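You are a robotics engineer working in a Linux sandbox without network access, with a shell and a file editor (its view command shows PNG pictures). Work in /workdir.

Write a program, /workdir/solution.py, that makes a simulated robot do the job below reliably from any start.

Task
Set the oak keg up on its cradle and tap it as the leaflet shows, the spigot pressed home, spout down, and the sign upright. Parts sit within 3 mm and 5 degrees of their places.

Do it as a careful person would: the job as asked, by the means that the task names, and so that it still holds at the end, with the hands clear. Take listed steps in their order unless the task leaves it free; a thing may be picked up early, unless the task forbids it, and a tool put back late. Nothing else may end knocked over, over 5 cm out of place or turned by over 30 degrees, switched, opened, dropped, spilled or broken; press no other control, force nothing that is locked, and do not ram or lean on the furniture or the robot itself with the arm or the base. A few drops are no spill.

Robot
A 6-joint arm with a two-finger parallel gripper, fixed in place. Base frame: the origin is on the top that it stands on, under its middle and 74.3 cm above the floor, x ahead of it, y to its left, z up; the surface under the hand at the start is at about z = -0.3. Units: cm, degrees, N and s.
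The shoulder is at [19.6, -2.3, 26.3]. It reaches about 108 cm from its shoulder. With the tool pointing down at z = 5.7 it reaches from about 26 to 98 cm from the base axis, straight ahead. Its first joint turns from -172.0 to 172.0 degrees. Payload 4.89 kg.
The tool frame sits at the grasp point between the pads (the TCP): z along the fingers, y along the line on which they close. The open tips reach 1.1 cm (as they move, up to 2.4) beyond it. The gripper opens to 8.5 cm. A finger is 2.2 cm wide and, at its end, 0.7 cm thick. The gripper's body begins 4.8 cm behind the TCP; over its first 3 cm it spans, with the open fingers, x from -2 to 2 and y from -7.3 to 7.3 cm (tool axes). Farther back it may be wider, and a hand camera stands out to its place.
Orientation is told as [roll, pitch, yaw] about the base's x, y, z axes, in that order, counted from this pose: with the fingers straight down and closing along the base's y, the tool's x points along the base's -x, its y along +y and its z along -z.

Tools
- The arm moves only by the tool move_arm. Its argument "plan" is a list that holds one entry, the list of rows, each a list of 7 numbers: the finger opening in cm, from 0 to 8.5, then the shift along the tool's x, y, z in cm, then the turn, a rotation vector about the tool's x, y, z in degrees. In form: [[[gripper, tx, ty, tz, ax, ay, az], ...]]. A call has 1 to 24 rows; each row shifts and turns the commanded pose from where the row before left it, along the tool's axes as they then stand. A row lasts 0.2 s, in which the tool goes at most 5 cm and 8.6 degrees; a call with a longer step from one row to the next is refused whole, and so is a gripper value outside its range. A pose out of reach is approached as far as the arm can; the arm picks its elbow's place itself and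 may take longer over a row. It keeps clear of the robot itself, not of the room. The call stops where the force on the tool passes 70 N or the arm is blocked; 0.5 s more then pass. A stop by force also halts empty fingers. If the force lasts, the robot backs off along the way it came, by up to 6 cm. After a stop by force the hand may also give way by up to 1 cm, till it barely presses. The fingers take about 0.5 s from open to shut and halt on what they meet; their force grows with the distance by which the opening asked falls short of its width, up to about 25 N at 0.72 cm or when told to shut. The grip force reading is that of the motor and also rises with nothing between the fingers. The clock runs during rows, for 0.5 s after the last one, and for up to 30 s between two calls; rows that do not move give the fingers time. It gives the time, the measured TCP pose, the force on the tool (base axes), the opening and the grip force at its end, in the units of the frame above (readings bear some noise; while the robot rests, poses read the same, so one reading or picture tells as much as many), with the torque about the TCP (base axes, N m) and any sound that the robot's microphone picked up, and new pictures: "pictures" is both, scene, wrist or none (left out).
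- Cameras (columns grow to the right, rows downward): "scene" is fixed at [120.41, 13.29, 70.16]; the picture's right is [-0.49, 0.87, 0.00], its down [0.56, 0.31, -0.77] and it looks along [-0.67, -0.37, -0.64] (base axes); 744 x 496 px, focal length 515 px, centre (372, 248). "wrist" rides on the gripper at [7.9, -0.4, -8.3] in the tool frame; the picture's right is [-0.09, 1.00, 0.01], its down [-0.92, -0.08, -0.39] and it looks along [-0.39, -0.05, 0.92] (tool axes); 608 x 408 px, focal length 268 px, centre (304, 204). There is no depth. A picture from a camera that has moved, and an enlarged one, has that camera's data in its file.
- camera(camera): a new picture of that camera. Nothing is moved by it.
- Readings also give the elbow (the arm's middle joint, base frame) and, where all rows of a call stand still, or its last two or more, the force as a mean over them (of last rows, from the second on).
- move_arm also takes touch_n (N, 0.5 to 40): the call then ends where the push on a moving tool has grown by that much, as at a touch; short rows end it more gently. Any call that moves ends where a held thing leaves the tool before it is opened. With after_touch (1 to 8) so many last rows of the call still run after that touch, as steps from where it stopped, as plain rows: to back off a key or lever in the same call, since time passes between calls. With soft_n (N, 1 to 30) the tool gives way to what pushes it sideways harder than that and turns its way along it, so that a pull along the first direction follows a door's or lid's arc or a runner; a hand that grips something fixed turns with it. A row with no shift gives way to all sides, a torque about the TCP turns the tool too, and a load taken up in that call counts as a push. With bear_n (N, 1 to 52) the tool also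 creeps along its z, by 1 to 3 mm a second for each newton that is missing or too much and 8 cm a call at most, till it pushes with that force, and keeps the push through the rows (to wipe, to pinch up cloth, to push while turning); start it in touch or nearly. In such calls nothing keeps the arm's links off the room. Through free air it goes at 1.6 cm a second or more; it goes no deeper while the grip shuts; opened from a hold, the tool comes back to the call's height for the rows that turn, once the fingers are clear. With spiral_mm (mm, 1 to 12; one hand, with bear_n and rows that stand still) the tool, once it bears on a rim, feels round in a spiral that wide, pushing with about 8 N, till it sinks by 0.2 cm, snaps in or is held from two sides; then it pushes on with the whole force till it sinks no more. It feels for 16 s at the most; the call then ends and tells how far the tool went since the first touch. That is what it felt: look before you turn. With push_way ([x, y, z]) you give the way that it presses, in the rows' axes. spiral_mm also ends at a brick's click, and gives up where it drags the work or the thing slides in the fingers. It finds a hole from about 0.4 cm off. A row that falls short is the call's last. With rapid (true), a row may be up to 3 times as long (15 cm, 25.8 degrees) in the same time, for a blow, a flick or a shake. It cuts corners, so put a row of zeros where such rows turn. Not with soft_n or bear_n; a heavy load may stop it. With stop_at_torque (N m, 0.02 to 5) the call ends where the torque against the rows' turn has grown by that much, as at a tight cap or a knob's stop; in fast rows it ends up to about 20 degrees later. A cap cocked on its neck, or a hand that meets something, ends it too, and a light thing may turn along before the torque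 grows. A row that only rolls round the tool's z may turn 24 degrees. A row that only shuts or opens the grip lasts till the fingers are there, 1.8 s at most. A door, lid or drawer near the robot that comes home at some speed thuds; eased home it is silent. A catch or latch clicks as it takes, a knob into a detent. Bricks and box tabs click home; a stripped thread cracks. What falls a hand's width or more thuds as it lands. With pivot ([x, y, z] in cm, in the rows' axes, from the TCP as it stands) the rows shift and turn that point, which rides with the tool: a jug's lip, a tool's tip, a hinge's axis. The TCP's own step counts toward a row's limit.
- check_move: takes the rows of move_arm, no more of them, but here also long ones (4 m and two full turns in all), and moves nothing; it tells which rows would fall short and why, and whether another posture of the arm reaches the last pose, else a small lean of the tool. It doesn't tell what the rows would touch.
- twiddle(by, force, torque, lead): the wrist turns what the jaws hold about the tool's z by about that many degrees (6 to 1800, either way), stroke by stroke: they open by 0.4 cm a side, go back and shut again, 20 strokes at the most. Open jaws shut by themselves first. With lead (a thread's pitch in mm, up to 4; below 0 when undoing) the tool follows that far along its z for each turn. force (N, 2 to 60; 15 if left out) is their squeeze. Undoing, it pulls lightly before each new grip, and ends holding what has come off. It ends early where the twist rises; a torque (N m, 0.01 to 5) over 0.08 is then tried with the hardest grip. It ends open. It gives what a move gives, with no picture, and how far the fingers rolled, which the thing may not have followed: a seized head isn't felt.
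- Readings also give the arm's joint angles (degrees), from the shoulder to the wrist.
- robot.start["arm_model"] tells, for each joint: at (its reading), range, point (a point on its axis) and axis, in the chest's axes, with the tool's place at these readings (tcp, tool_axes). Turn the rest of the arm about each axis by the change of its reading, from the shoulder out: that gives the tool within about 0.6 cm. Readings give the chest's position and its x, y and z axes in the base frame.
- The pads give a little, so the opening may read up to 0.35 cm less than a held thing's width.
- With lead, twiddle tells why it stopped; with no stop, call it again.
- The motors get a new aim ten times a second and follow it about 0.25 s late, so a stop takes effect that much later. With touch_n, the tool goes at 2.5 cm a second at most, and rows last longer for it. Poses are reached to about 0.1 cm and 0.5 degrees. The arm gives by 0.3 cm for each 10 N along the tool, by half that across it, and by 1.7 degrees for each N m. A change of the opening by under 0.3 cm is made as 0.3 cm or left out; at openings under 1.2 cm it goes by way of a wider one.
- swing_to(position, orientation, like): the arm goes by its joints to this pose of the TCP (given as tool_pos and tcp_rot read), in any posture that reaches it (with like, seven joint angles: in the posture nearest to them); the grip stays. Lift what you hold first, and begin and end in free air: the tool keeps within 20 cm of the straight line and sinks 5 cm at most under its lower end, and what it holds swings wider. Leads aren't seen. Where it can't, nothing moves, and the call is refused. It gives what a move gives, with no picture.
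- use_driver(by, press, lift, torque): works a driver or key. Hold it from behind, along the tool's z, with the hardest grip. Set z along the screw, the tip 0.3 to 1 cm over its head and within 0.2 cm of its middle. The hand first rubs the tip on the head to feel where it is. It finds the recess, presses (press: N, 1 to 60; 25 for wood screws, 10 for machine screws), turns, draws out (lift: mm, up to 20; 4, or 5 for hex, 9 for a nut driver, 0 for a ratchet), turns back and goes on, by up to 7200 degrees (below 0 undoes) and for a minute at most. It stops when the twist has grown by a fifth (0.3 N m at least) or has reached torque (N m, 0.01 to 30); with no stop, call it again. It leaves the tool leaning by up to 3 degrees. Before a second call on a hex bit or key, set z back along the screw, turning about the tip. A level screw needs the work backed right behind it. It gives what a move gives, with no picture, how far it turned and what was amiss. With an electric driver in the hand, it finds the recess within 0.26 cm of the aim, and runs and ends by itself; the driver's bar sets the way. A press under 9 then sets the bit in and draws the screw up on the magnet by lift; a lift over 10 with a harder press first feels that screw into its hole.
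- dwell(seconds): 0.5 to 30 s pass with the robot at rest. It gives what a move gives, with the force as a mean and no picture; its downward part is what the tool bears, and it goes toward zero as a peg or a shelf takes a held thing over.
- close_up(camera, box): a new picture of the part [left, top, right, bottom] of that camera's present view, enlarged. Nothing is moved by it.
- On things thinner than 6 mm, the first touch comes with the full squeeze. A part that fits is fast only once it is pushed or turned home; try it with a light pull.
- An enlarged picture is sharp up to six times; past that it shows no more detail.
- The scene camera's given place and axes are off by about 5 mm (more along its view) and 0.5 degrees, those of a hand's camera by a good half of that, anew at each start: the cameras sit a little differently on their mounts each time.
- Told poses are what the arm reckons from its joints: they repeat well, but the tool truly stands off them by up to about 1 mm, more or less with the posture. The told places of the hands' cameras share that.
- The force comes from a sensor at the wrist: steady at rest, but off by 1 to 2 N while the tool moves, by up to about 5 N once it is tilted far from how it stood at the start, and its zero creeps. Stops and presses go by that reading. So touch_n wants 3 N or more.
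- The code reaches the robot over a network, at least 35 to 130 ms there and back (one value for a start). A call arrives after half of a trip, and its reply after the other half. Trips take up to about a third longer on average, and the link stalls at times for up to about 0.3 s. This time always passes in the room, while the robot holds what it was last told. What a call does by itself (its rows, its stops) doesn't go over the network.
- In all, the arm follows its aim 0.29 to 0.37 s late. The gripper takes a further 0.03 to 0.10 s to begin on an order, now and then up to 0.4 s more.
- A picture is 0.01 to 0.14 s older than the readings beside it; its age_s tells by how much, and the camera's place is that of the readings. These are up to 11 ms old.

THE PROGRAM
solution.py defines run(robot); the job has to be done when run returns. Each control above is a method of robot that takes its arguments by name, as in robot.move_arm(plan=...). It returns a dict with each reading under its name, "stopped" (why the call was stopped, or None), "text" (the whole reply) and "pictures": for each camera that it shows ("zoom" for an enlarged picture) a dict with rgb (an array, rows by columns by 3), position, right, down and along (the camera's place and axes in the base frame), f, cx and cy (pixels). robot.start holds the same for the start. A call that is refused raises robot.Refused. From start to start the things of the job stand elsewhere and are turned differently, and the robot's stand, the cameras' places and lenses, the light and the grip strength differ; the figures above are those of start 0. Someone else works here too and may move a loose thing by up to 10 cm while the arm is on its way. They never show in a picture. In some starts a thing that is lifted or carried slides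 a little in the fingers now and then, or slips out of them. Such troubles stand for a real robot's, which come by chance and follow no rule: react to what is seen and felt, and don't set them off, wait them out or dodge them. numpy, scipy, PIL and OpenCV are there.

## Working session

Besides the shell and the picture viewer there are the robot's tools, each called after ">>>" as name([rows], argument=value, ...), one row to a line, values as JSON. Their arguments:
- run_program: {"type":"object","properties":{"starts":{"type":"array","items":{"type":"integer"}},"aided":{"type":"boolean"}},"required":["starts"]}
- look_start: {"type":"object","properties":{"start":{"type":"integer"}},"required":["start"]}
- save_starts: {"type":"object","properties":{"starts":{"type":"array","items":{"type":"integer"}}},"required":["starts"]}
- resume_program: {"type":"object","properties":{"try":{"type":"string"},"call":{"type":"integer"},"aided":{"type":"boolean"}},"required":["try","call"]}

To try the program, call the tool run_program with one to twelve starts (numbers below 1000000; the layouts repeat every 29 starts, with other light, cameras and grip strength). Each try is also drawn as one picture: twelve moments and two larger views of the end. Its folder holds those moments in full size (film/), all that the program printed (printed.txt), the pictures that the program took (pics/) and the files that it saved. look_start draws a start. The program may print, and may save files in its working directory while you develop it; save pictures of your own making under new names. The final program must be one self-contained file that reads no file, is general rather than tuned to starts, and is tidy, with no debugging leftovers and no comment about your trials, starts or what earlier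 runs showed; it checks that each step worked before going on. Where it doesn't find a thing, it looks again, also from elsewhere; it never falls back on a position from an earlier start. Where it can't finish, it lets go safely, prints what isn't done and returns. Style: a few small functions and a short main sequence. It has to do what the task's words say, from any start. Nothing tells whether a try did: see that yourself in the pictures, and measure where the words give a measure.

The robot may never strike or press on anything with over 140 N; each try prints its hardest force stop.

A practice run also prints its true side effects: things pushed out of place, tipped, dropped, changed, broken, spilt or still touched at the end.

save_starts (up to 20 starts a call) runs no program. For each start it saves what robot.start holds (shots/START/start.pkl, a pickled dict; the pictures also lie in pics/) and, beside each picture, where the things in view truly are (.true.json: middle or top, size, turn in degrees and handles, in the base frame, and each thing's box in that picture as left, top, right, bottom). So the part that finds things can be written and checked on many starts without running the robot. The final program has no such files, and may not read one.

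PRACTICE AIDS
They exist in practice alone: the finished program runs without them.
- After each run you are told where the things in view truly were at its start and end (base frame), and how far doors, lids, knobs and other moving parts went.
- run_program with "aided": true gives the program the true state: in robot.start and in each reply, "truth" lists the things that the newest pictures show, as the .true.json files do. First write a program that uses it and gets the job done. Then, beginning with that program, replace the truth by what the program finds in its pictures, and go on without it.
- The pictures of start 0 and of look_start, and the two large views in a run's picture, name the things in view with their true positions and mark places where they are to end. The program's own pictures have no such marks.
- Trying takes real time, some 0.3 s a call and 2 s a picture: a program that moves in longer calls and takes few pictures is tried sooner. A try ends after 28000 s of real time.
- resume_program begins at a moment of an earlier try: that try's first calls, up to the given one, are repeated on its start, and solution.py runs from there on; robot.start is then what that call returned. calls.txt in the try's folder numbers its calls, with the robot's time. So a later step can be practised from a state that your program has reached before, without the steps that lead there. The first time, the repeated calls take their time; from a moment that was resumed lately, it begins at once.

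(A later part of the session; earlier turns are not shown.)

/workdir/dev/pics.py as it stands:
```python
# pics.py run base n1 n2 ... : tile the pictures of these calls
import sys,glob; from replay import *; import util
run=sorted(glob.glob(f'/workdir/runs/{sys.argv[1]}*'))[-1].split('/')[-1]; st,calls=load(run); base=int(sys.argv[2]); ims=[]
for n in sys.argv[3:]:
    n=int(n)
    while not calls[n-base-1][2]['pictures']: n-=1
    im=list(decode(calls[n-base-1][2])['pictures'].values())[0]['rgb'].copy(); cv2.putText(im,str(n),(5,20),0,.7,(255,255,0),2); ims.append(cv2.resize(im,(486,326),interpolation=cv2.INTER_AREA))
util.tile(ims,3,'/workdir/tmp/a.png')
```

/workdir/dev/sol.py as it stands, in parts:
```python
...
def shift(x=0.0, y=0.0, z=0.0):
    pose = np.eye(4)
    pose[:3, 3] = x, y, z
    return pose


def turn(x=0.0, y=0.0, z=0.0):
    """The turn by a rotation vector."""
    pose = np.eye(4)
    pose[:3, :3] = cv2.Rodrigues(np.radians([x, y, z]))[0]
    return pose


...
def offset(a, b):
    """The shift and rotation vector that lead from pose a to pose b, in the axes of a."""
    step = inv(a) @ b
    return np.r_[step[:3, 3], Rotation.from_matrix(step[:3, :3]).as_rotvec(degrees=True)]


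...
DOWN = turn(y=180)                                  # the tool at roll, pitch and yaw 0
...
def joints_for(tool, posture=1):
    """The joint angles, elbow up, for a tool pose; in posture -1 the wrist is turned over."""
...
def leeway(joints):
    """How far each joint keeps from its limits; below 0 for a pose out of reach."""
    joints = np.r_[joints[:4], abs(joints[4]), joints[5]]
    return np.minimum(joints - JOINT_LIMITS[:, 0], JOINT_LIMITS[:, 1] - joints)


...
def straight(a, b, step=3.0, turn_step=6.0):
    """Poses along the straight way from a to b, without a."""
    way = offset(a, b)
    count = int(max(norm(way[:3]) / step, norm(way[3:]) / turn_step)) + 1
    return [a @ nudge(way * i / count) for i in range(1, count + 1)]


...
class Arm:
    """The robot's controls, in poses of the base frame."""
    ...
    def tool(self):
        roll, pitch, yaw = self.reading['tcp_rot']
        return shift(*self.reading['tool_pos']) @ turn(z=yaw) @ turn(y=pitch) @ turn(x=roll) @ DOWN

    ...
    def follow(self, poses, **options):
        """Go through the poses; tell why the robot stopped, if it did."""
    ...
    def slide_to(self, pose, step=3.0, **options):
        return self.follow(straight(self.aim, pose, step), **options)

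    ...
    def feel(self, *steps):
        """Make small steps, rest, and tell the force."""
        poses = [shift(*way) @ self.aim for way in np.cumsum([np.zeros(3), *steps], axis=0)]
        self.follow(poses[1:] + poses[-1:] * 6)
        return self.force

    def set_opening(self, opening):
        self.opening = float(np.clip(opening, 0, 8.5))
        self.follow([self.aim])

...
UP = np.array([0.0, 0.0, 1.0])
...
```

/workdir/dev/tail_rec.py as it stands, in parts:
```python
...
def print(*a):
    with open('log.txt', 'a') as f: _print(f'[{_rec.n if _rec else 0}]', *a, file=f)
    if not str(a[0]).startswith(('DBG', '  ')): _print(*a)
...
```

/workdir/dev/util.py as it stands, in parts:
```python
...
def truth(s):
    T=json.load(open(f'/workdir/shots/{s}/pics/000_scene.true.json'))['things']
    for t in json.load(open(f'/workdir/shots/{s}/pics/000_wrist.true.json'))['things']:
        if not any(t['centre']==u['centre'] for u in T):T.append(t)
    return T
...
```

```bash
cd /workdir && ./P - <<'E'
import util
for s in range(20):
    T=util.truth(s); z=[t for t in T if 'rail' in t['name']][0]['foot_top_z'][0]
    print(s,[(t['name'][-6:],t['tilt'],round(t['foot_top_z'][0]-z,1),round(t['foot_top_z'][1]-z,1)) for t in T if any(w in t['name'] for w in ('handle','peg','sign','bung','dish','rail','saddle')) and (t['tilt'] or abs(t['foot_top_z'][0]-z)>.15 and 'sign' not in t['name'] or 'sign' in t['name'] and abs(t['foot_top_z'][0]-z-.4)>.15)])
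E
W=120 ./L 022_start6 | grep -E "handle|hold|grip" | awk -F'[][]' '$2>=165 && $2<=182 || $2>=436 && $2<=467 || $2>590 && $2<640' | head -40; Q=1 ./P dev/calls.py 022_start6 0 640 handle; W=120 ./L 022_start4 | awk -F'[][]' '$2>=150 && $2<=182' | grep -v regis;  Q=1 ./P dev/calls.py 022_start4 0 900 handle; cd dev; python3 pics.py 022_start6 0 176 181 440 464 600 634
```

```text
0 [('n bung', 0, 1.5, 3.9)]
1 []
2 []
3 []
4 [('handle', 0, 0.8, 4.6)]
5 []
6 [('handle', 0, 0.4, 4.3), ('k sign', 0, 1.5, 6.7)]
7 []
8 []
9 []
10 []
11 []
12 []
13 []
14 []
15 []
16 []
17 []
18 []
19 []
[168] found handle [0.09 0.08 0.04 0.04] 0.64 [44.71 -53.58 1.37] 10.1
[174] found handle [0.09 0.08 0.04 0.04] 0.47 [42.61 -51.3 0.63] 7.1
[174] found handle [0.09 0.08 0.04 0.04] 0.32 [42.52 -52.23 1.19] 25.1
[180] found handle [0.09 0.08 0.04 0.04] 0.16 [41.85 -54.22 1.34] 12.5
[436] ==== handle [44.06 44.31 11.62]
[440] before handle [0.66 -0.99 0.08 -16.13 2.33 -6.29] 0.73 lean 1 cost 24 1
[440] the handle is not where it was
[448] seen handle [0.33 0.11 -0.06 1.52 -6.41 -4.99] 0.75
[448] ==== handle [44.2 44.26 10.56]
[452] before handle [-0.26 -0.34 1.6 13.09 6.42 2.78] 0.86 lean 19 cost 44 1
[452] the handle is not where it was
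[460] seen handle [0.02 -0.15 -0.99 -4.78 0.06 1.84] 0.86
[460] ==== handle [43.72 43.85 5.91]
[464] before handle [-0.01 -0.02 0.01 -0.08 -0.04 0.02] 0.81 lean 10 cost 39 0
[466] grip 3.26 3.25 [0.1 1.06 0.62] None
[467] the handle has slipped out
[593] found handle [0.12 0.08 0.07 0.06] 0.36 [-2.6 -78.3 1.4] 7.0
[600] seen handle [-0.01 -0.01 -0.04 -1.13 3.67 13.74] 0.18
[600] ==== handle False
[606] seen handle [-0.11 0.32 0.35 9.79 -1.86 -9.74] 0.2
[628] found handle [0.18 0.08 0.05 0.05] 0.87 [44.28 -53.48 1.94] 0.2
[633] before handle [-0.03 -0.01 -0. 0. 0.04 0.23] 0.79 lean 10 cost 59 0
[635] grip 3.26 3.25 [0.27 -0.33 0.7] None
[636] the handle has slipped out
     1 spigot handle [44.3, -53.5, 2.0] yaw -83.0 tilt 0
     467 spigot handle [44.3, -53.5, 2.0] yaw -82.0 tilt 0
     636 spigot handle [44.3, -53.4, 2.0] yaw -82.0 tilt 2
[152] found sign [0.24 0.22 0.19 0.07] 0.92 [16.16 -34.62 2.19] 0.3
[152] found sign [0.24 0.22 0.19 0.07] 0.07 [16.97 -35.55 2.38] 2.0
[152] found sign [0.24 0.22 0.19 0.07] 0.04 [17.02 -35.85 1.99] 1.9
[159] found handle [0.26 0.24 0.24 0.23] 0.48 [14.45 -35.09 1.7] 2.2
[166] found handle [0.26 0.24 0.24 0.23] 0.42 [18.13 -34.79 1.82] 0.8
[166] found handle [0.26 0.24 0.24 0.23] 0.66 [17.04 -34.67 1.73] 1.9
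[174] found handle [0.26 0.24 0.24 0.23] 0.87 [48.62 -17.05 2.05] 0.9
[175] scene [0.12 -1.17 0.68 -0.08 -0.19 0.29] 0.9687496626071396 [-0.94 -0.37 0.99 -0.07 0.01 0.34]
[175] ==== rail [35.76 46.08 79.8]
[178] neighbour saddle 0.74
[178] neighbour peg 0.84
[179] before handle [-0.05 -0.07 0.13 0. 0.03 -0.42] 0.91 lean 1 cost 15 0
[181] grip 1.13 1.13 [-0.33 0.17 0.25] None
[182] STOP stopped in row 5: the held thing left the tool; the commanded pose is now the measured one
[182] the handle has slipped out
     1 spigot handle [48.5, -17.0, 2.1] yaw 70.0 tilt 0
     181 spigot handle [48.5, -17.0, 2.1] yaw 70.0 tilt 1
     182 spigot handle [48.5, -17.0, 2.1] yaw 70.0 tilt 0
     183 spigot handle [48.5, -17.0, 2.1] yaw 70.0 tilt 1
     184 spigot handle [48.5, -16.9, 2.1] yaw 70.0 tilt 0
     368 spigot handle [48.5, -17.0, 2.1] yaw 69.0 tilt 5
     371 spigot handle [48.6, -16.5, 2.1] yaw 68.0 tilt 19
     372 spigot handle [48.6, -16.5, 2.1] yaw 67.0 tilt 19
     374 spigot handle [50.1, -18.2, 1.7] yaw -9.0 tilt 96
     375 spigot handle [50.0, -18.2, 1.7] yaw -9.0 tilt 96
     376 spigot handle [49.9, -18.2, 1.7] yaw -9.0 tilt 96
     379 spigot handle [50.0, -18.2, 1.7] yaw -9.0 tilt 96
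     380 spigot handle [49.9, -18.2, 1.7] yaw -9.0 tilt 95
     381 spigot handle [49.9, -18.2, 1.7] yaw -9.0 tilt 96
     382 spigot handle [50.1, -18.2, 1.7] yaw -11.0 tilt 95
     385 spigot handle [49.8, -17.9, 1.9] yaw -14.0 tilt 100
     386 spigot handle [50.0, -17.8, 1.7] yaw -11.0 tilt 95
     389 spigot handle [50.2, -17.9, 1.7] yaw -12.0 tilt 94
     390 spigot handle [50.2, -17.8, 1.7] yaw -12.0 tilt 94
     392 spigot handle [50.2, -17.9, 1.7] yaw -12.0 tilt 94
     395 spigot handle [50.5, -16.9, 2.0] yaw -15.0 tilt 101
     396 spigot handle [50.6, -17.0, 1.7] yaw -16.0 tilt 97
     430 spigot handle [50.5, -16.9, 1.7] yaw -15.0 tilt 93
     433 spigot handle [50.5, -16.9, 1.7] yaw -16.0 tilt 94
     435 spigot handle [50.6, -16.9, 1.7] yaw -16.0 tilt 94
     436 spigot handle [50.9, -16.1, 1.7] yaw -20.0 tilt 97
     440 spigot handle [50.8, -16.1, 1.7] yaw -20.0 tilt 94
     446 spigot handle [50.6, -15.9, 1.9] yaw -22.0 tilt 97
     447 spigot handle [50.7, -16.0, 1.7] yaw -21.0 tilt 97
     450 spigot handle [50.6, -15.9, 1.7] yaw -21.0 tilt 94
     454 spigot handle [50.6, -15.9, 1.7] yaw -22.0 tilt 94
     455 spigot handle [50.7, -15.9, 1.7] yaw -22.0 tilt 94
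     456 spigot handle [50.8, -15.1, 1.7] yaw -23.0 tilt 97
     491 spigot handle [50.7, -15.0, 1.7] yaw -23.0 tilt 94
     494 spigot handle [50.8, -15.1, 1.7] yaw -24.0 tilt 96
     495 spigot handle [50.8, -15.0, 1.7] yaw -24.0 tilt 94
     496 spigot handle [50.6, -14.9, 1.9] yaw -27.0 tilt 98
     497 spigot handle [50.7, -15.0, 1.7] yaw -28.0 tilt 97
     500 spigot handle [50.7, -14.9, 1.7] yaw -28.0 tilt 94
     503 spigot handle [50.7, -15.0, 1.7] yaw -28.0 tilt 95
     504 spigot handle [50.7, -15.0, 1.7] yaw -29.0 tilt 95
     505 spigot handle [50.7, -15.0, 1.7] yaw -30.0 tilt 95
     506 spigot handle [50.7, -15.0, 1.7] yaw -32.0 tilt 96
     507 spigot handle [50.7, -15.0, 1.7] yaw -32.0 tilt 97
     510 spigot handle [50.7, -15.0, 1.7] yaw -32.0 tilt 96
     513 spigot handle [50.7, -15.0, 1.7] yaw -32.0 tilt 97
     514 spigot handle [50.7, -15.0, 1.7] yaw -33.0 tilt 96
     516 spigot handle [50.8, -15.0, 1.7] yaw -34.0 tilt 97
     552 spigot handle [50.8, -15.0, 1.7] yaw -34.0 tilt 96
     553 spigot handle [50.8, -15.0, 1.7] yaw -35.0 tilt 97
     554 spigot handle [50.8, -15.0, 1.7] yaw -35.0 tilt 95
     556 spigot handle [50.7, -14.9, 1.7] yaw -37.0 tilt 97
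     560 spigot handle [50.7, -14.8, 1.7] yaw -37.0 tilt 96
     564 spigot handle [50.7, -14.9, 1.7] yaw -38.0 tilt 95
     565 spigot handle [50.7, -14.9, 1.7] yaw -38.0 tilt 96
     566 spigot handle [50.7, -14.8, 1.7] yaw -40.0 tilt 97
     570 spigot handle [50.8, -14.8, 1.7] yaw -40.0 tilt 97
     573 spigot handle [50.8, -14.9, 1.7] yaw -40.0 tilt 97
     574 spigot handle [50.8, -14.9, 1.7] yaw -41.0 tilt 96
     575 spigot handle [50.8, -14.9, 1.7] yaw -41.0 tilt 97
     576 spigot handle [50.7, -14.9, 1.7] yaw -43.0 tilt 97
     610 spigot handle [50.7, -14.9, 1.7] yaw -43.0 tilt 96
     613 spigot handle [50.7, -14.9, 1.7] yaw -43.0 tilt 97
     614 spigot handle [50.7, -14.9, 1.7] yaw -43.0 tilt 96
     616 spigot handle [50.7, -14.9, 1.7] yaw -44.0 tilt 97
     620 spigot handle [50.7, -14.9, 1.7] yaw -44.0 tilt 96
     623 spigot handle [50.7, -14.9, 1.7] yaw -45.0 tilt 97
     624 spigot handle [50.7, -14.9, 1.7] yaw -45.0 tilt 96
     626 spigot handle [50.7, -14.5, 1.7] yaw -45.0 tilt 97
     634 spigot handle [50.7, -14.5, 1.7] yaw -45.0 tilt 96
     635 spigot handle [50.7, -14.5, 1.7] yaw -46.0 tilt 96
     636 spigot handle [50.6, -14.4, 1.7] yaw -48.0 tilt 97
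     670 spigot handle [50.6, -14.4, 1.7] yaw -48.0 tilt 96
     674 spigot handle [50.6, -14.4, 1.7] yaw -48.0 tilt 97
     675 spigot handle [50.6, -14.3, 1.7] yaw -48.0 tilt 96
     676 spigot handle [50.3, -14.3, 2.1] yaw -50.0 tilt 107
     677 spigot handle [50.4, -14.3, 1.7] yaw -50.0 tilt 97
     684 spigot handle [50.4, -14.2, 1.7] yaw -50.0 tilt 97
     686 spigot handle [50.5, -14.1, 1.7] yaw -50.0 tilt 97
     696 spigot handle [50.6, -13.7, 1.7] yaw -51.0 tilt 96
     697 spigot handle [50.6, -13.7, 1.7] yaw -51.0 tilt 97
     727 spigot handle [50.6, -13.7, 1.7] yaw -51.0 tilt 95
     728 spigot handle [50.6, -13.7, 1.7] yaw -51.0 tilt 96
     730 spigot handle [50.6, -13.7, 1.7] yaw -52.0 tilt 96
     733 spigot handle [50.6, -13.7, 1.7] yaw -51.0 tilt 97
     736 spigot handle [48.5, -14.1, 2.7] yaw -76.0 tilt 153
     737 spigot handle [49.3, -14.1, 2.6] yaw -68.0 tilt 138
     740 spigot handle [49.6, -14.5, 1.8] yaw -78.0 tilt 110
     742 spigot handle [49.6, -14.6, 1.8] yaw -78.0 tilt 110
     743 spigot handle [49.4, -14.6, 1.8] yaw -80.0 tilt 116
     745 spigot handle [49.4, -14.6, 1.8] yaw -80.0 tilt 115
     746 spigot handle [50.0, -13.8, 1.7] yaw -77.0 tilt 94
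     747 spigot handle [49.9, -13.8, 1.7] yaw -76.0 tilt 98
     750 spigot handle [50.0, -13.7, 1.7] yaw -76.0 tilt 98
     753 spigot handle [50.0, -13.6, 1.7] yaw -76.0 tilt 96
     754 spigot handle [49.9, -13.6, 1.7] yaw -76.0 tilt 98
     756 spigot handle [49.8, -13.1, 1.8] yaw -77.0 tilt 98
     757 spigot handle [49.8, -13.1, 1.7] yaw -77.0 tilt 98
     758 spigot handle [49.7, -13.1, 1.8] yaw -77.0 tilt 99
     796 spigot handle [49.7, -13.1, 1.8] yaw -77.0 tilt 98
     797 spigot handle [49.8, -13.1, 1.7] yaw -77.0 tilt 97
     805 spigot handle [49.7, -13.1, 1.7] yaw -77.0 tilt 97
     808 spigot handle [49.7, -13.0, 1.7] yaw -77.0 tilt 97
     811 spigot handle [49.8, -12.3, 1.7] yaw -78.0 tilt 96
     815 spigot handle [49.7, -12.3, 1.7] yaw -78.0 tilt 97
     818 spigot handle [49.7, -12.2, 1.7] yaw -77.0 tilt 97
     819 spigot handle [49.7, -12.3, 1.7] yaw -77.0 tilt 96
     821 spigot handle [49.8, -11.9, 1.7] yaw -78.0 tilt 91
     822 spigot handle [49.7, -11.8, 1.7] yaw -78.0 tilt 97
     825 spigot handle [49.7, -11.8, 1.7] yaw -77.0 tilt 97
     829 spigot handle [49.7, -11.8, 1.7] yaw -77.0 tilt 94
     831 spigot handle [49.4, -11.1, 1.7] yaw -72.0 tilt 97
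```

```bash
cd /workdir && ./P dev/calls.py 022_start4 180 184;  ./P dev/calls.py 022_start6 465 469; ./P dev/calls.py 022_start6 634 638; cd dev; python3 pics.py 022_start6 0 464 628 633; cp ../tmp/a.png ../tmp/b.png; python3 pics.py 022_start4 0 169 173 179; cd ..; ./P -c "
import cv2,numpy as np
cv2.imwrite('tmp/a.png',np.vstack([cv2.imread('tmp/b.png'),cv2.imread('tmp/a.png')]))"
```

```text
180 move_arm 10 {'touch_n': 5} [-39.  24. 130. 154.  90.  72.] [48.59, -16.98, 5.21] F [-0.2, 0.3, 0.1] w 3.12  
181 move_arm 1 {} [-39.  24. 130. 154.  90.  72.] [48.59, -16.98, 5.21] F [-0.3, 0.2, 0.1] w 1.13  
182 move_arm 5 {} [-39.  19. 130. 148.  90.  72.] [48.56, -16.98, 8.41] F [0.2, 0.0, -0.1] w 0.0 stopped in row 5: the held thing left the tool; the commande 
184 move_arm 9 {} [-39.  16. 129. 144.  90.  72.] [48.57, -16.96, 10.77] F [0.0, -0.1, -0.4] w 0.0  
465 move_arm 10 {'touch_n': 5} [-62.  44.  92. 132. 100. -69.] [44.53, -53.51, 4.52] F [0.2, -0.1, -0.3] w 5.29  
466 move_arm 1 {} [-62.  44.  92. 132. 100. -69.] [44.53, -53.47, 4.54] F [0.1, 1.9, 0.8] w 3.26  
467 move_arm 5 {} [-62.  41.  91. 128. 100. -69.] [44.55, -53.57, 7.74] F [0.2, -0.2, -0.8] w 0.0 stopped in row 5: the held thing left the tool; the commande 
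469 move_arm 9 {} [-62.  38.  90. 124. 100. -69.] [44.56, -53.58, 10.95] F [-0.1, -0.3, -1.0] w 0.0  
634 move_arm 11 {'touch_n': 5} [-69.  40. 100. 143.  80. 103.] [44.65, -53.4, 5.22] F [0.4, 0.1, 0.2] w 5.29  
635 move_arm 1 {} [-69.  40. 100. 143.  80. 103.] [44.65, -53.44, 5.26] F [0.2, -0.2, 0.5] w 3.26  
636 move_arm 5 {} [-69.  37. 100. 139.  80. 103.] [44.65, -53.4, 8.38] F [0.5, -0.5, 0.0] w 0.0 stopped in row 5: the held thing left the tool; the commande 
638 move_arm 9 {} [-69.  34.  99. 136.  80. 103.] [44.64, -53.37, 10.97] F [0.4, -0.3, -0.6] w 0.0  
```

View /workdir/tmp/a.png

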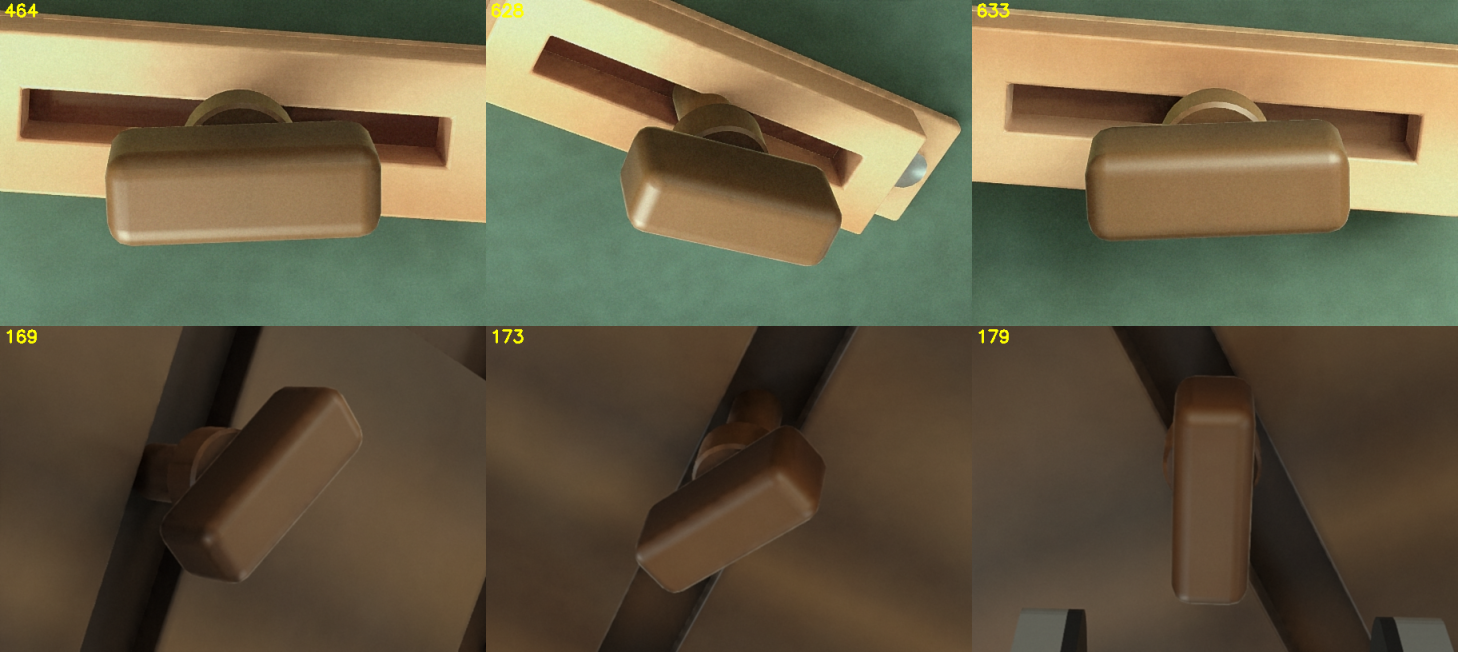

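```bash
cd /workdir && cat dev/sol.py > solution.py && cat >> solution.py <<'E'

def run(robot):
    np.set_printoptions(precision=2, suppress=True)
    arm = Arm.__new__(Arm); arm.robot, arm.reading = robot, robot.start; arm.aim, arm.opening, arm.heard = arm.tool, 0, ''
    def show(tag):
        T = robot.camera(camera='wrist').get('truth') or []
        T = T if isinstance(T, list) else sum([v['things'] if isinstance(v, dict) else v for v in T.values()], [])
        print(tag, arm.tool[2, 3].round(2), arm.force, arm.reading['torque'], arm.width, (arm.reading['stopped'] or '')[:50], [(t['centre'], t['yaw'], t['tilt']) for t in T if 'handle' in t['name']][:1])
    show('start')
    arm.slide_to(shift(z=3.2) @ arm.aim, 0.2, touch_n=8); show('pull')
    for i in range(8):
        z = arm.tool[2, 3]
        pivot = shift(*arm.aim[:3, 3])
        arm.follow([pivot @ turn(z=a) @ inv(pivot) @ arm.aim for a in [8, 16, 24, 16, 8, 0, -8, -16, -24, -16, -8, 0] * 2], bear_n=12, push_way=(UP @ arm.aim[:3, :3]).tolist()); show('twist')
        if arm.tool[2, 3] - z > 1.5: break
E
```

```text
(no output)
```

>>> resume_program(try="022_start4", call=181, aided=true)

```text
start 4: the program ran to its end; ended at 317 s after 5 calls; force stops 0; side effects: none; picture: runs/023_start4/film.png
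truly, at the start (base frame, cm): cradle rail middle [40.2, 2.6, 1.3], turned 84.0 degrees; cradle saddle middle [27.4, -29.1, 2.0], turned -179.0 degrees; cradle rail middle [32.7, -45.9, 1.3], turned -3.0 degrees; cradle saddle middle [31.6, -13.5, 2.0], turned -175.0 degrees; small oak keg middle [78.0, -16.6, 7.0], turned -173.0 degrees; spigot handle middle [48.5, -17.0, 2.1], turned 70.0 degrees; wooden bung middle [103.6, -20.1, 0.7], turned 76.0 degrees; vent peg middle [39.8, -21.7, 1.0], turned -76.0 degrees; copper drip dish middle [90.7, -27.7, 0.6], turned -51.0 degrees; chalk sign middle [16.2, -34.5, 2.4], turned -173.0 degrees; wooden spigot middle [38.2, -35.9, 2.4], turned -173.0 degrees; keg leaflet middle [65.2, -47.2, 11.7], turned -169.0 degrees
truly, at the end (base frame, cm): cradle rail middle [40.2, 2.6, 1.3], turned 84.0 degrees; cradle saddle middle [27.4, -29.1, 2.0], turned -179.0 degrees; cradle rail middle [32.7, -45.9, 1.3], turned -3.0 degrees; cradle saddle middle [31.6, -13.5, 2.0], turned -175.0 degrees; small oak keg middle [78.0, -16.6, 7.0], turned -173.0 degrees; spigot handle middle [48.5, -17.0, 2.1], turned 70.0 degrees; wooden bung middle [103.6, -20.1, 0.7], turned 76.0 degrees; vent peg middle [39.8, -21.7, 1.0], turned -76.0 degrees; copper drip dish middle [90.7, -27.7, 0.6], turned -51.0 degrees; chalk sign middle [16.2, -34.5, 2.4], turned -173.0 degrees; wooden spigot middle [38.2, -35.9, 2.4], turned -173.0 degrees; keg leaflet middle [65.2, -47.2, 11.7], turned -169.0 degrees
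start 5.2 [-0.33  0.17  0.25] [-0.02, -0.04, 0.02] 1.13  [([48.5, -17.0, 2.1], 70.0, 1)]
pull 8.19 [-0.4  0.1 -0.3] [0.02, -0.03, -0.01] 0.0 stopped in row 17: the held thing left the tool; t [([48.5, -17.0, 2.1], 70.0, 0)]
twist 16.22 [-0.2  0.3 -0.5] [-0.03, -0.03, 0.01] 0.0  [([48.5, -17.0, 2.1], 70.0, 0)]
```

>>> resume_program(try="022_start6", call=466, aided=true)

```text
start 6: the program ran to its end; ended at 720 s after 5 calls; force stops 0; side effects: none; picture: runs/024_start6/film.png
truly, at the start (base frame, cm): cradle rail middle [28.8, -29.6, 1.5], turned 176.0 degrees; cradle saddle middle [31.0, -35.0, 2.2], turned 5.0 degrees; cradle rail middle [25.7, -42.9, 1.5], turned 21.0 degrees; cradle saddle middle [31.2, -60.7, 2.2], turned -72.0 degrees; small oak keg middle [33.3, 9.9, 7.2], turned -89.0 degrees; spigot handle middle [44.3, -53.5, 2.0], turned -83.0 degrees; wooden bung middle [41.9, 30.7, 0.8], turned -157.0 degrees; vent peg middle [49.8, -44.6, 1.2], turned 150.0 degrees; copper drip dish middle [25.0, 29.1, 0.7], turned -110.0 degrees; chalk sign middle [37.7, -21.1, 3.7], turned -175.0 degrees; wooden spigot middle [48.2, -31.7, 2.6], turned -89.0 degrees; keg leaflet middle [63.6, -11.8, 12.0], turned -95.0 degrees
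truly, at the end (base frame, cm): cradle rail middle [34.7, -10.8, 2.2], turned -179.0 degrees; cradle saddle middle [30.4, -15.2, 4.1], turned 91.0 degrees; cradle saddle middle [39.0, -15.1, 4.1], turned 91.0 degrees; small oak keg middle [34.7, -15.1, 11.0], turned -89.0 degrees; spigot handle middle [44.3, -53.5, 2.1], turned -81.0 degrees; wooden bung middle [41.9, 30.7, 0.8], turned -157.0 degrees; vent peg middle [49.8, -44.6, 1.2], turned 150.0 degrees; chalk sign middle [17.4, -63.3, 2.2], turned 91.0 degrees
start 4.55 [0.1  1.06 0.62] [0.08, 0.05, 0.06] 3.26  [([44.3, -53.5, 2.0], -83.0, 0)]
pull 4.55 [ 0.1  0.9 -0.2] [0.1, 0.03, 0.05] 3.26 stopped in row 4: the force on the tool changed by [([44.3, -53.5, 2.0], -83.0, 0)]
twist 6.68 [ 0.1 -0.6 -0.7] [0.1, 0.05, -0.01] 0.0 stopped in row 24: the held thing left the tool; t [([44.3, -53.5, 2.1], -81.0, 1)]
```

```bash
cd /workdir && cat > dev/xp_head.py <<'E'

def xp(robot, word='handle'):
    np.set_printoptions(precision=2, suppress=True)
    arm = Arm.__new__(Arm); arm.robot, arm.reading = robot, robot.start; arm.aim, arm.opening, arm.heard = arm.tool, 0, ''
    t0 = arm.tool
    def show(tag):
        T = arm.reading.get('truth') or []
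        T = T if isinstance(T, list) else sum([v['things'] if isinstance(v, dict) else v for v in T.values()], [])
        print(tag, offset(t0, arm.tool).round(1), 'F', (arm.force @ t0[:3, :3]).round(), 'T', np.array(arm.reading['torque']) @ t0[:3, :3], arm.width, round(arm.reading['finger_force']), (arm.reading['stopped'] or '')[18:40], *[(t['centre'], t['yaw'], t['tilt']) for t in T if word in t['name']][:1])
    return arm, show
E
cat dev/sol.py dev/xp_head.py > solution.py && cat >> solution.py <<'E'
def run(robot):
    arm, show = xp(robot); a0 = arm.aim
    show('start')
    for a in 5, 10, 20, -20, 0:
        arm.follow(straight(arm.aim, a0 @ turn(z=a)) + [a0 @ turn(z=a)] * 3); show(f'tw{a}')
    for way in (1, 0, 0), (0, 1, 0):
      for a in 8, 16, -16, 0:
        p = a0 @ shift(z=4.5) @ turn(*np.multiply(way, a)) @ shift(z=-4.5)
        arm.follow(straight(arm.aim, p, 0.5, 3) + [p] * 3); show(f'tilt{a}')
    for i in range(6):
        arm.feel(0.2 * UP); show('up')
E
```

```text
(no output)
```

>>> resume_program(try="022_start4", call=181, aided=true)

```text
start 4: the program ran to its end; ended at 349 s after 19 calls; force stops 0; side effects: kg key is still touched; picture: runs/025_start4/film.png
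truly, at the start (base frame, cm): cradle rail middle [40.2, 2.6, 1.3], turned 84.0 degrees; cradle saddle middle [27.4, -29.1, 2.0], turned -179.0 degrees; cradle rail middle [32.7, -45.9, 1.3], turned -3.0 degrees; cradle saddle middle [31.6, -13.5, 2.0], turned -175.0 degrees; small oak keg middle [78.0, -16.6, 7.0], turned -173.0 degrees; spigot handle middle [48.5, -17.0, 2.1], turned 70.0 degrees; wooden bung middle [103.6, -20.1, 0.7], turned 76.0 degrees; vent peg middle [39.8, -21.7, 1.0], turned -76.0 degrees; copper drip dish middle [90.7, -27.7, 0.6], turned -51.0 degrees; chalk sign middle [16.2, -34.5, 2.4], turned -173.0 degrees; wooden spigot middle [38.2, -35.9, 2.4], turned -173.0 degrees; keg leaflet middle [65.2, -47.2, 11.7], turned -169.0 degrees
truly, at the end (base frame, cm): cradle rail middle [40.2, 2.6, 1.3], turned 84.0 degrees; cradle saddle middle [27.4, -29.1, 2.0], turned -179.0 degrees; cradle rail middle [32.7, -45.9, 1.3], turned -3.0 degrees; cradle saddle middle [31.6, -13.5, 2.0], turned -175.0 degrees; small oak keg middle [78.0, -16.6, 7.0], turned -173.0 degrees; spigot handle middle [48.6, -17.0, 3.4], turned 70.0 degrees; wooden bung middle [103.6, -20.1, 0.7], turned 76.0 degrees; vent peg middle [39.8, -21.7, 1.0], turned -76.0 degrees; copper drip dish middle [90.7, -27.7, 0.6], turned -51.0 degrees; wooden spigot middle [38.2, -35.9, 2.4], turned -173.0 degrees; keg leaflet middle [65.2, -47.2, 11.7], turned -169.0 degrees
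start [-0.  0. -0. -0.  0.  0.] F [ 0. -0. -0.] T [-0.04 -0.01 -0.02] 1.13 30  ([48.5, -17.0, 2.1], 70.0, 1)
tw5 [ 0.   0.  -0.   0.5  0.2  5.1] F [ 0.  0. -0.] T [ 0.04  0.01 -0.05] 1.13 29  ([48.5, -17.0, 2.1], 65.0, 1)
tw10 [-0.   0.  -0.   0.4  0.3 10. ] F [ 0. -0. -0.] T [-0.04 -0.02 -0.  ] 1.13 30  ([48.5, -17.0, 2.1], 60.0, 1)
tw20 [ 0.   0.  -0.   0.4  0.  20.1] F [ 0. -0. -0.] T [ 0.02 -0.07 -0.02] 1.13 30  ([48.5, -17.0, 2.1], 50.0, 1)
tw-20 [  0.    0.   -0.    0.2  -0.1 -19.9] F [-0. -0. -0.] T [ 0.01  0.02 -0.01] 1.13 29  ([48.5, -17.0, 2.1], 90.0, 1)
tw0 [ 0.   0.   0.  -0.   0.1  0.1] F [0. 0. 0.] T [ 0.05  0.   -0.03] 1.13 30  ([48.5, -17.0, 2.1], 70.0, 1)
tilt8 [ 0.1  0.6 -0.   8.1  0.1  0.2] F [ 1. -0. -0.] T [-0.04 -0.09  0.  ] 1.13 30  ([48.7, -17.0, 2.1], 70.0, 9)
tilt16 [ 0.   1.2  0.1 16.   0.   0.2] F [ 1. -0. -1.] T [ 0.02 -0.17 -0.03] 1.13 30  ([48.9, -17.1, 2.1], 70.0, 17)
tilt-16 [  0.1  -1.2   0.1 -15.9   0.   -0.2] F [-1. -0. -2.] T [ 0.01  0.18 -0.06] 1.13 30  ([48.1, -16.8, 2.1], 70.0, 15)
tilt0 [0.  0.1 0.  0.2 0.  0.1] F [-0. -0.  0.] T [-0.05 -0.04 -0.04] 1.13 30  ([48.6, -17.0, 2.1], 70.0, 1)
tilt8 [-0.6  0.  -0.   0.4  8.1 -0. ] F [1. 0. 0.] T [ 0.1  -0.05 -0.04] 1.13 29  ([48.4, -17.2, 2.2], 70.0, 8)
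tilt16 [-1.2  0.1  0.1  0.3 16.   0.1] F [0. 0. 1.] T [ 0.08 -0.02 -0.02] 1.13 30  ([48.4, -17.4, 2.1], 69.0, 16)
tilt-16 [  1.3   0.1   0.1   0.  -16.   -0.2] F [-0. -1. -1.] T [-0.13  0.03 -0.02] 1.13 30  ([48.7, -16.6, 2.2], 70.0, 16)
tilt0 [ 0.   0.  -0.1  0.1  0.1 -0.1] F [ 0. -0.  0.] T [-0.   -0.03 -0.02] 1.13 30  ([48.6, -17.0, 2.2], 70.0, 1)
up [ 0.   0.  -0.3  0.1  0.1 -0.1] F [0. 0. 1.] T [ 0.03 -0.01 -0.02] 1.13 30  ([48.6, -17.0, 2.4], 70.0, 1)
up [ 0.   0.  -0.5  0.1  0.1 -0.1] F [0. 0. 1.] T [0.02 0.   0.  ] 1.13 30  ([48.6, -17.0, 2.6], 70.0, 1)
up [ 0.1  0.  -0.6  0.1  0.1 -0.1] F [ 0. -0.  1.] T [-0.05 -0.02 -0.03] 1.13 31  ([48.6, -17.0, 2.8], 70.0, 1)
up [ 0.1  0.  -0.8  0.1  0.1 -0.1] F [-0. -0.  1.] T [-0.    0.05 -0.01] 1.13 30  ([48.6, -17.0, 3.0], 70.0, 1)
up [ 0.1  0.  -1.   0.1  0.1 -0.1] F [0. 0. 0.] T [ 0.01 -0.   -0.01] 1.13 30  ([48.6, -17.0, 3.2], 70.0, 1)
up [ 0.   0.  -1.2  0.1  0.1 -0.1] F [ 0. -0.  1.] T [ 0.01 -0.03  0.  ] 1.13 30  ([48.6, -17.0, 3.4], 70.0, 1)
```

>>> resume_program(try="022_start6", call=466, aided=true)

```text
start 6: the program ran to its end; ended at 754 s after 19 calls; force stops 0; side effects: kg key is still touched; picture: runs/026_start6/film.png
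truly, at the start (base frame, cm): cradle rail middle [28.8, -29.6, 1.5], turned 176.0 degrees; cradle saddle middle [31.0, -35.0, 2.2], turned 5.0 degrees; cradle rail middle [25.7, -42.9, 1.5], turned 21.0 degrees; cradle saddle middle [31.2, -60.7, 2.2], turned -72.0 degrees; small oak keg middle [33.3, 9.9, 7.2], turned -89.0 degrees; spigot handle middle [44.3, -53.5, 2.0], turned -83.0 degrees; wooden bung middle [41.9, 30.7, 0.8], turned -157.0 degrees; vent peg middle [49.8, -44.6, 1.2], turned 150.0 degrees; copper drip dish middle [25.0, 29.1, 0.7], turned -110.0 degrees; chalk sign middle [37.7, -21.1, 3.7], turned -175.0 degrees; wooden spigot middle [48.2, -31.7, 2.6], turned -89.0 degrees; keg leaflet middle [63.6, -11.8, 12.0], turned -95.0 degrees
truly, at the end (base frame, cm): cradle rail middle [34.7, -10.8, 2.2], turned -179.0 degrees; cradle saddle middle [30.4, -15.2, 4.1], turned 91.0 degrees; cradle saddle middle [39.0, -15.1, 4.1], turned 91.0 degrees; small oak keg middle [34.7, -15.1, 11.0], turned -89.0 degrees; spigot handle middle [44.4, -53.5, 2.6], turned -83.0 degrees; wooden bung middle [41.9, 30.7, 0.8], turned -157.0 degrees; vent peg middle [49.8, -44.6, 1.2], turned 150.0 degrees; chalk sign middle [17.4, -63.3, 2.2], turned 91.0 degrees
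start [ 0. -0.  0.  0. -0. -0.] F [-0.  1. -1.] T [-0.07  0.04 -0.07] 3.26 28  ([44.3, -53.5, 2.0], -83.0, 0)
tw5 [-0.  -0.  -0.  -0.  -0.2  4.6] F [ 1.  4. -3.] T [-0.2   0.   -0.14] 3.26 28  ([44.3, -53.5, 2.1], -86.0, 0)
tw10 [-0.1  0.  -0.  -0.1  0.1 10.3] F [-0.  3. -3.] T [-0.26 -0.15  0.12] 3.26 28  ([44.3, -53.5, 2.3], -94.0, 1)
tw20 [-0.   0.1 -0.  -0.3 -0.2 20. ] F [-1.  5. -3.] T [-0.3   0.02 -0.06] 3.26 28  ([44.3, -53.4, 2.3], -101.0, 2)
tw-20 [ -0.   -0.1   0.    0.4  -0.  -19.7] F [-1. -3.  0.] T [0.03 0.02 0.07] 3.37 28  ([44.3, -53.6, 2.3], -73.0, 3)
tw0 [-0.  -0.  -0.   0.2 -0.   0.2] F [-0.  0.  0.] T [-0.09  0.06 -0.06] 3.26 28  ([44.3, -53.5, 2.3], -82.0, 0)
tilt8 [-0.   0.5  0.   8.3  0.1  0.2] F [-1. -2. -1.] T [ 0.09  0.01 -0.03] 3.26 28  ([44.3, -53.3, 2.3], -80.0, 8)
tilt16 [-0.1  1.   0.2 16.5  0.3  0.3] F [-2. -4.  1.] T [ 0.35 -0.07 -0.05] 3.26 28  ([44.3, -53.0, 2.3], -79.0, 16)
tilt-16 [ -0.   -1.1   0.1 -16.2  -0.3  -0.2] F [-1.  3. -4.] T [-0.35 -0.02 -0.2 ] 3.29 28  ([44.3, -54.0, 2.3], -84.0, 17)
tilt0 [-0.  -0.1  0.   0.2 -0.   0.3] F [-2. -2.  0.] T [-0.08 -0.04 -0.05] 3.26 28  ([44.3, -53.5, 2.5], -82.0, 2)
tilt8 [-0.4 -0.1 -0.   0.1  7.9  0.2] F [ 7.  2. -2.] T [-0.11 -0.05 -0.03] 3.26 27  ([44.4, -53.5, 2.4], -82.0, 3)
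tilt16 [-0.7 -0.   0.1  0.2 16.9  0.3] F [18.  3. -6.] T [-0.17  0.29  0.01] 3.26 28  ([44.4, -53.5, 2.4], -83.0, 2)
tilt-16 [  0.7  -0.1   0.1   0.3 -16.7  -0.3] F [-20.  -2.  -2.] T [-0.03 -0.27 -0.04] 3.26 28  ([44.3, -53.6, 2.4], -83.0, 2)
tilt0 [ 0.2 -0.  -0.   0.3  0.1  0. ] F [ 7. -0. -1.] T [-0.07  0.   -0.04] 3.26 28  ([44.4, -53.5, 2.4], -83.0, 2)
up [ 0.2 -0.  -0.   0.3  0.1  0. ] F [ 5. -2.  3.] T [ 0.02 -0.05 -0.05] 3.26 27  ([44.4, -53.5, 2.4], -83.0, 2)
up [ 0.2 -0.  -0.   0.4 -0.  -0. ] F [ 3. -3.  8.] T [ 0.06 -0.05 -0.03] 3.26 28  ([44.4, -53.5, 2.5], -83.0, 2)
up [ 0.2 -0.  -0.   0.4 -0.  -0. ] F [ 2. -5. 12.] T [ 0.11 -0.07 -0.03] 3.26 27  ([44.4, -53.5, 2.5], -83.0, 2)
up [ 0.2 -0.  -0.1  0.2  0.1  0. ] F [ 1. -4. 16.] T [ 0.05 -0.06 -0.03] 3.26 28  ([44.4, -53.5, 2.5], -83.0, 2)
up [ 0.2 -0.  -0.1  0.2  0.1  0. ] F [-0. -5. 18.] T [ 0.09 -0.06 -0.02] 3.26 28  ([44.4, -53.5, 2.5], -83.0, 2)
up [ 0.2  0.  -0.1  0.2  0.1  0. ] F [-2. -6. 22.] T [ 0.13 -0.05 -0.03] 3.26 28  ([44.4, -53.5, 2.6], -83.0, 2)
```

```bash
cd /workdir && cat dev/sol.py dev/xp_head.py > solution.py && cat >> solution.py <<'E'
def run(robot):
    arm, show = xp(robot); a0 = arm.aim
    arm.set_opening(6); arm.slide_to(shift(z=5) @ a0)
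    p = shift(44.3, -53.5, 4.55) @ turn(z=-83) @ DOWN
    if leeway(joints_for(p)).min() < 30: p = p @ turn(z=180)
    arm.slide_to(shift(z=5) @ p); arm.set_opening(3); arm.slide_to(p, 1); arm.set_opening(0)
    show('start')
    for i in range(10):
        for k in range(8):
            if arm.feel(0.2 * UP)[2] < -7: break
        else: break
        show('up'); a0 = arm.aim
        arm.follow([a0 @ turn(z=25 * np.sin(a)) for a in np.linspace(0, 2 * np.pi, 21)] + [a0] * 3); show('twisted')
    show('end')
E
```

```text
(no output)
```

>>> resume_program(try="022_start6", call=466, aided=true)

```text
start 6: the program ran to its end; ended at 788 s after 29 calls; force stops 0; side effects: kg key is still touched; picture: runs/027_start6/film.png
truly, at the start (base frame, cm): cradle rail middle [28.8, -29.6, 1.5], turned 176.0 degrees; cradle saddle middle [31.0, -35.0, 2.2], turned 5.0 degrees; cradle rail middle [25.7, -42.9, 1.5], turned 21.0 degrees; cradle saddle middle [31.2, -60.7, 2.2], turned -72.0 degrees; small oak keg middle [33.3, 9.9, 7.2], turned -89.0 degrees; spigot handle middle [44.3, -53.5, 2.0], turned -83.0 degrees; wooden bung middle [41.9, 30.7, 0.8], turned -157.0 degrees; vent peg middle [49.8, -44.6, 1.2], turned 150.0 degrees; copper drip dish middle [25.0, 29.1, 0.7], turned -110.0 degrees; chalk sign middle [37.7, -21.1, 3.7], turned -175.0 degrees; wooden spigot middle [48.2, -31.7, 2.6], turned -89.0 degrees; keg leaflet middle [63.6, -11.8, 12.0], turned -95.0 degrees
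truly, at the end (base frame, cm): cradle rail middle [34.7, -10.8, 2.2], turned -179.0 degrees; cradle saddle middle [30.4, -15.2, 4.1], turned 91.0 degrees; cradle saddle middle [39.0, -15.1, 4.1], turned 91.0 degrees; small oak keg middle [34.7, -15.1, 11.0], turned -89.0 degrees; spigot handle middle [44.2, -53.5, 4.4], turned -83.0 degrees; wooden bung middle [41.9, 30.7, 0.8], turned -157.0 degrees; vent peg middle [49.8, -44.6, 1.2], turned 150.0 degrees; chalk sign middle [17.4, -63.3, 2.2], turned 91.0 degrees
start [ 0.2 -0.   0.1 -7.7 -8.3 89.8] F [ 0. -0. -0.] T [-0.02  0.07 -0.09] 1.52 28  ([44.3, -53.5, 2.0], -82.0, 0)
up [ 0.2 -0.   0.1 -7.7 -8.3 89.8] F [-2. -1. 11.] T [-0.03  0.04 -0.1 ] 1.52 28  ([44.3, -53.5, 2.0], -82.0, 0)
twisted [ 0.3 -0.1 -0.4 -7.6 -8.7 89.8] F [ 0. -2. -2.] T [ 0.04  0.03 -0.07] 1.15 28  ([44.3, -53.5, 2.1], -82.0, 1)
up [ 0.3 -0.1 -0.4 -7.8 -8.6 89.7] F [-2. -1.  9.] T [-0.01  0.02 -0.07] 1.15 28  ([44.3, -53.5, 2.2], -83.0, 1)
twisted [ 0.4 -0.  -0.8 -7.7 -8.6 89.9] F [ 1. -0. -3.] T [ 0.01  0.06 -0.09] 1.15 28  ([44.3, -53.5, 2.3], -83.0, 0)
up [ 0.4 -0.  -0.8 -7.7 -8.6 89.8] F [-2. -1.  9.] T [ 0.02  0.08 -0.07] 1.15 28  ([44.3, -53.5, 2.3], -83.0, 0)
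twisted [ 0.4 -0.1 -1.2 -7.6 -8.9 89.7] F [ 0. -2. -2.] T [ 0.13  0.01 -0.07] 1.15 28  ([44.3, -53.5, 2.5], -82.0, 0)
up [ 0.4 -0.1 -1.2 -7.7 -8.8 90. ] F [-2. -1.  9.] T [ 0.06  0.05 -0.07] 1.15 28  ([44.3, -53.5, 2.5], -83.0, 0)
twisted [ 0.5 -0.1 -1.6 -7.6 -8.4 90. ] F [ 0.  0. -2.] T [-0.    0.05 -0.07] 1.15 28  ([44.3, -53.5, 2.6], -83.0, 0)
up [ 0.5 -0.1 -1.6 -7.6 -8.5 89.9] F [-2. -1.  9.] T [ 0.03  0.02 -0.08] 1.15 28  ([44.3, -53.5, 2.6], -83.0, 0)
twisted [ 0.5  0.  -1.8 -7.5 -8.5 89.8] F [-1. -0.  3.] T [ 0.01  0.06 -0.09] 1.15 28  ([44.3, -53.4, 2.7], -83.0, 1)
end [ 0.8 -0.  -3.5 -7.6 -8.5 89.9] F [-0. -0.  1.] T [-0.04  0.02 -0.02] 1.15 28  ([44.2, -53.5, 4.4], -83.0, 4)
```

```bash
cd /workdir && cat dev/sol.py dev/xp_head.py > solution.py && cat >> solution.py <<'E'
def run(robot):
    arm, show = xp(robot); a0 = arm.aim
    for i in range(10):
        for k in range(8):
            if arm.feel(0.2 * UP)[2] < -7: break
        else: break
        show('up'); a0 = arm.aim
        arm.follow([a0 @ shift(z=4.5) @ turn(x=15 * np.sin(a)) @ shift(z=-4.5) for a in np.linspace(0, 2 * np.pi, 21)] + [a0] * 3); show('tilted')
    show('end')
E
```

```text
(no output)
```

>>> resume_program(try="022_start6", call=466, aided=true)

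```text
start 6: the program ran to its end; ended at 790 s after 26 calls; force stops 0; side effects: none; picture: runs/028_start6/film.png
truly, at the start (base frame, cm): cradle rail middle [28.8, -29.6, 1.5], turned 176.0 degrees; cradle saddle middle [31.0, -35.0, 2.2], turned 5.0 degrees; cradle rail middle [25.7, -42.9, 1.5], turned 21.0 degrees; cradle saddle middle [31.2, -60.7, 2.2], turned -72.0 degrees; small oak keg middle [33.3, 9.9, 7.2], turned -89.0 degrees; spigot handle middle [44.3, -53.5, 2.0], turned -83.0 degrees; wooden bung middle [41.9, 30.7, 0.8], turned -157.0 degrees; vent peg middle [49.8, -44.6, 1.2], turned 150.0 degrees; copper drip dish middle [25.0, 29.1, 0.7], turned -110.0 degrees; chalk sign middle [37.7, -21.1, 3.7], turned -175.0 degrees; wooden spigot middle [48.2, -31.7, 2.6], turned -89.0 degrees; keg leaflet middle [63.6, -11.8, 12.0], turned -95.0 degrees
truly, at the end (base frame, cm): cradle rail middle [34.7, -10.8, 2.2], turned -179.0 degrees; cradle saddle middle [30.4, -15.2, 4.1], turned 91.0 degrees; cradle saddle middle [39.0, -15.1, 4.1], turned 91.0 degrees; small oak keg middle [34.7, -15.1, 11.0], turned -89.0 degrees; spigot handle middle [44.3, -52.8, 2.5], turned -79.0 degrees; wooden bung middle [41.9, 30.7, 0.8], turned -157.0 degrees; vent peg middle [49.8, -44.6, 1.2], turned 150.0 degrees; chalk sign middle [17.4, -63.3, 2.2], turned 91.0 degrees
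up [ 0.  -0.  -0.  -0.1  0.  -0. ] F [-2.  2.  7.] T [-0.13  0.   -0.08] 3.26 28  ([44.3, -53.5, 2.0], -83.0, 0)
tilted [ 0.1 -0.1 -0.4  0.4  0.  -0.1] F [-2. -1.  0.] T [-0.03 -0.06 -0.07] 3.29 28  ([44.3, -53.5, 2.1], -82.0, 2)
up [ 0.1 -0.1 -0.4  0.3  0.  -0.1] F [-3. -1. 11.] T [-0.08 -0.05 -0.07] 3.29 28  ([44.3, -53.5, 2.2], -82.0, 2)
tilted [ 0.1 -0.1 -0.8  0.2 -0.1  0.2] F [-1. -1.  0.] T [-0.09 -0.01 -0.06] 3.29 28  ([44.3, -53.5, 2.3], -82.0, 2)
up [ 0.1 -0.1 -0.8  0.1 -0.2  0.2] F [-3. -2. 12.] T [-0.12 -0.06 -0.05] 3.29 27  ([44.3, -53.5, 2.3], -82.0, 2)
tilted [ 0.2 -0.1 -1.2 -0.  -0.1  0.2] F [-1. -1.  3.] T [-0.11 -0.06 -0.04] 3.29 28  ([44.3, -53.5, 2.4], -82.0, 1)
up [ 0.2 -0.1 -1.2 -0.  -0.1  0.2] F [-3. -1.  9.] T [-0.07 -0.08 -0.03] 3.29 28  ([44.3, -53.5, 2.4], -82.0, 1)
tilted [ 0.2 -0.1 -1.4 -0.  -0.1  0.2] F [-2. -1.  3.] T [-0.15 -0.12 -0.05] 3.26 27  ([44.3, -53.5, 2.5], -82.0, 0)
up [ 0.2 -0.1 -1.4 -0.  -0.1  0.2] F [-3. -2.  9.] T [-0.15 -0.08 -0.05] 3.26 29  ([44.3, -53.5, 2.5], -82.0, 0)
tilted [ 0.3 -0.  -1.6  0.2 -0.3 -0. ] F [-3. -1.  3.] T [-0.13 -0.09 -0.05] 3.26 28  ([44.3, -53.5, 2.6], -82.0, 0)
up [ 0.3 -0.  -1.7  0.1 -0.2 -0. ] F [-4. -2. 12.] T [-0.1  -0.07 -0.05] 3.26 27  ([44.3, -53.5, 2.6], -82.0, 0)
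tilted [ 0.3  0.  -2.   0.2 -0.3  0.1] F [-3.  1.  3.] T [-0.15 -0.14 -0.07] 3.26 28  ([44.3, -53.5, 2.7], -82.0, 1)
up [ 0.3 -0.  -2.  -0.  -0.1  0.1] F [-2.  1.  8.] T [-0.23 -0.09 -0.07] 3.26 28  ([44.3, -53.5, 2.7], -82.0, 0)
tilted [ 0.3 -0.1 -2.8  0.3 -0.2  0.1] F [-2. -2. -8.] T [-0.08 -0.09  0.  ] 0.0 18  ([44.3, -52.8, 2.5], -81.0, 22)
end [ 0.8 -0.1 -3.9  0.2  0.1  0.1] F [-0. -1.  1.] T [-0.11 -0.   -0.02] 0.0 23  ([44.3, -52.8, 2.5], -79.0, 22)
```

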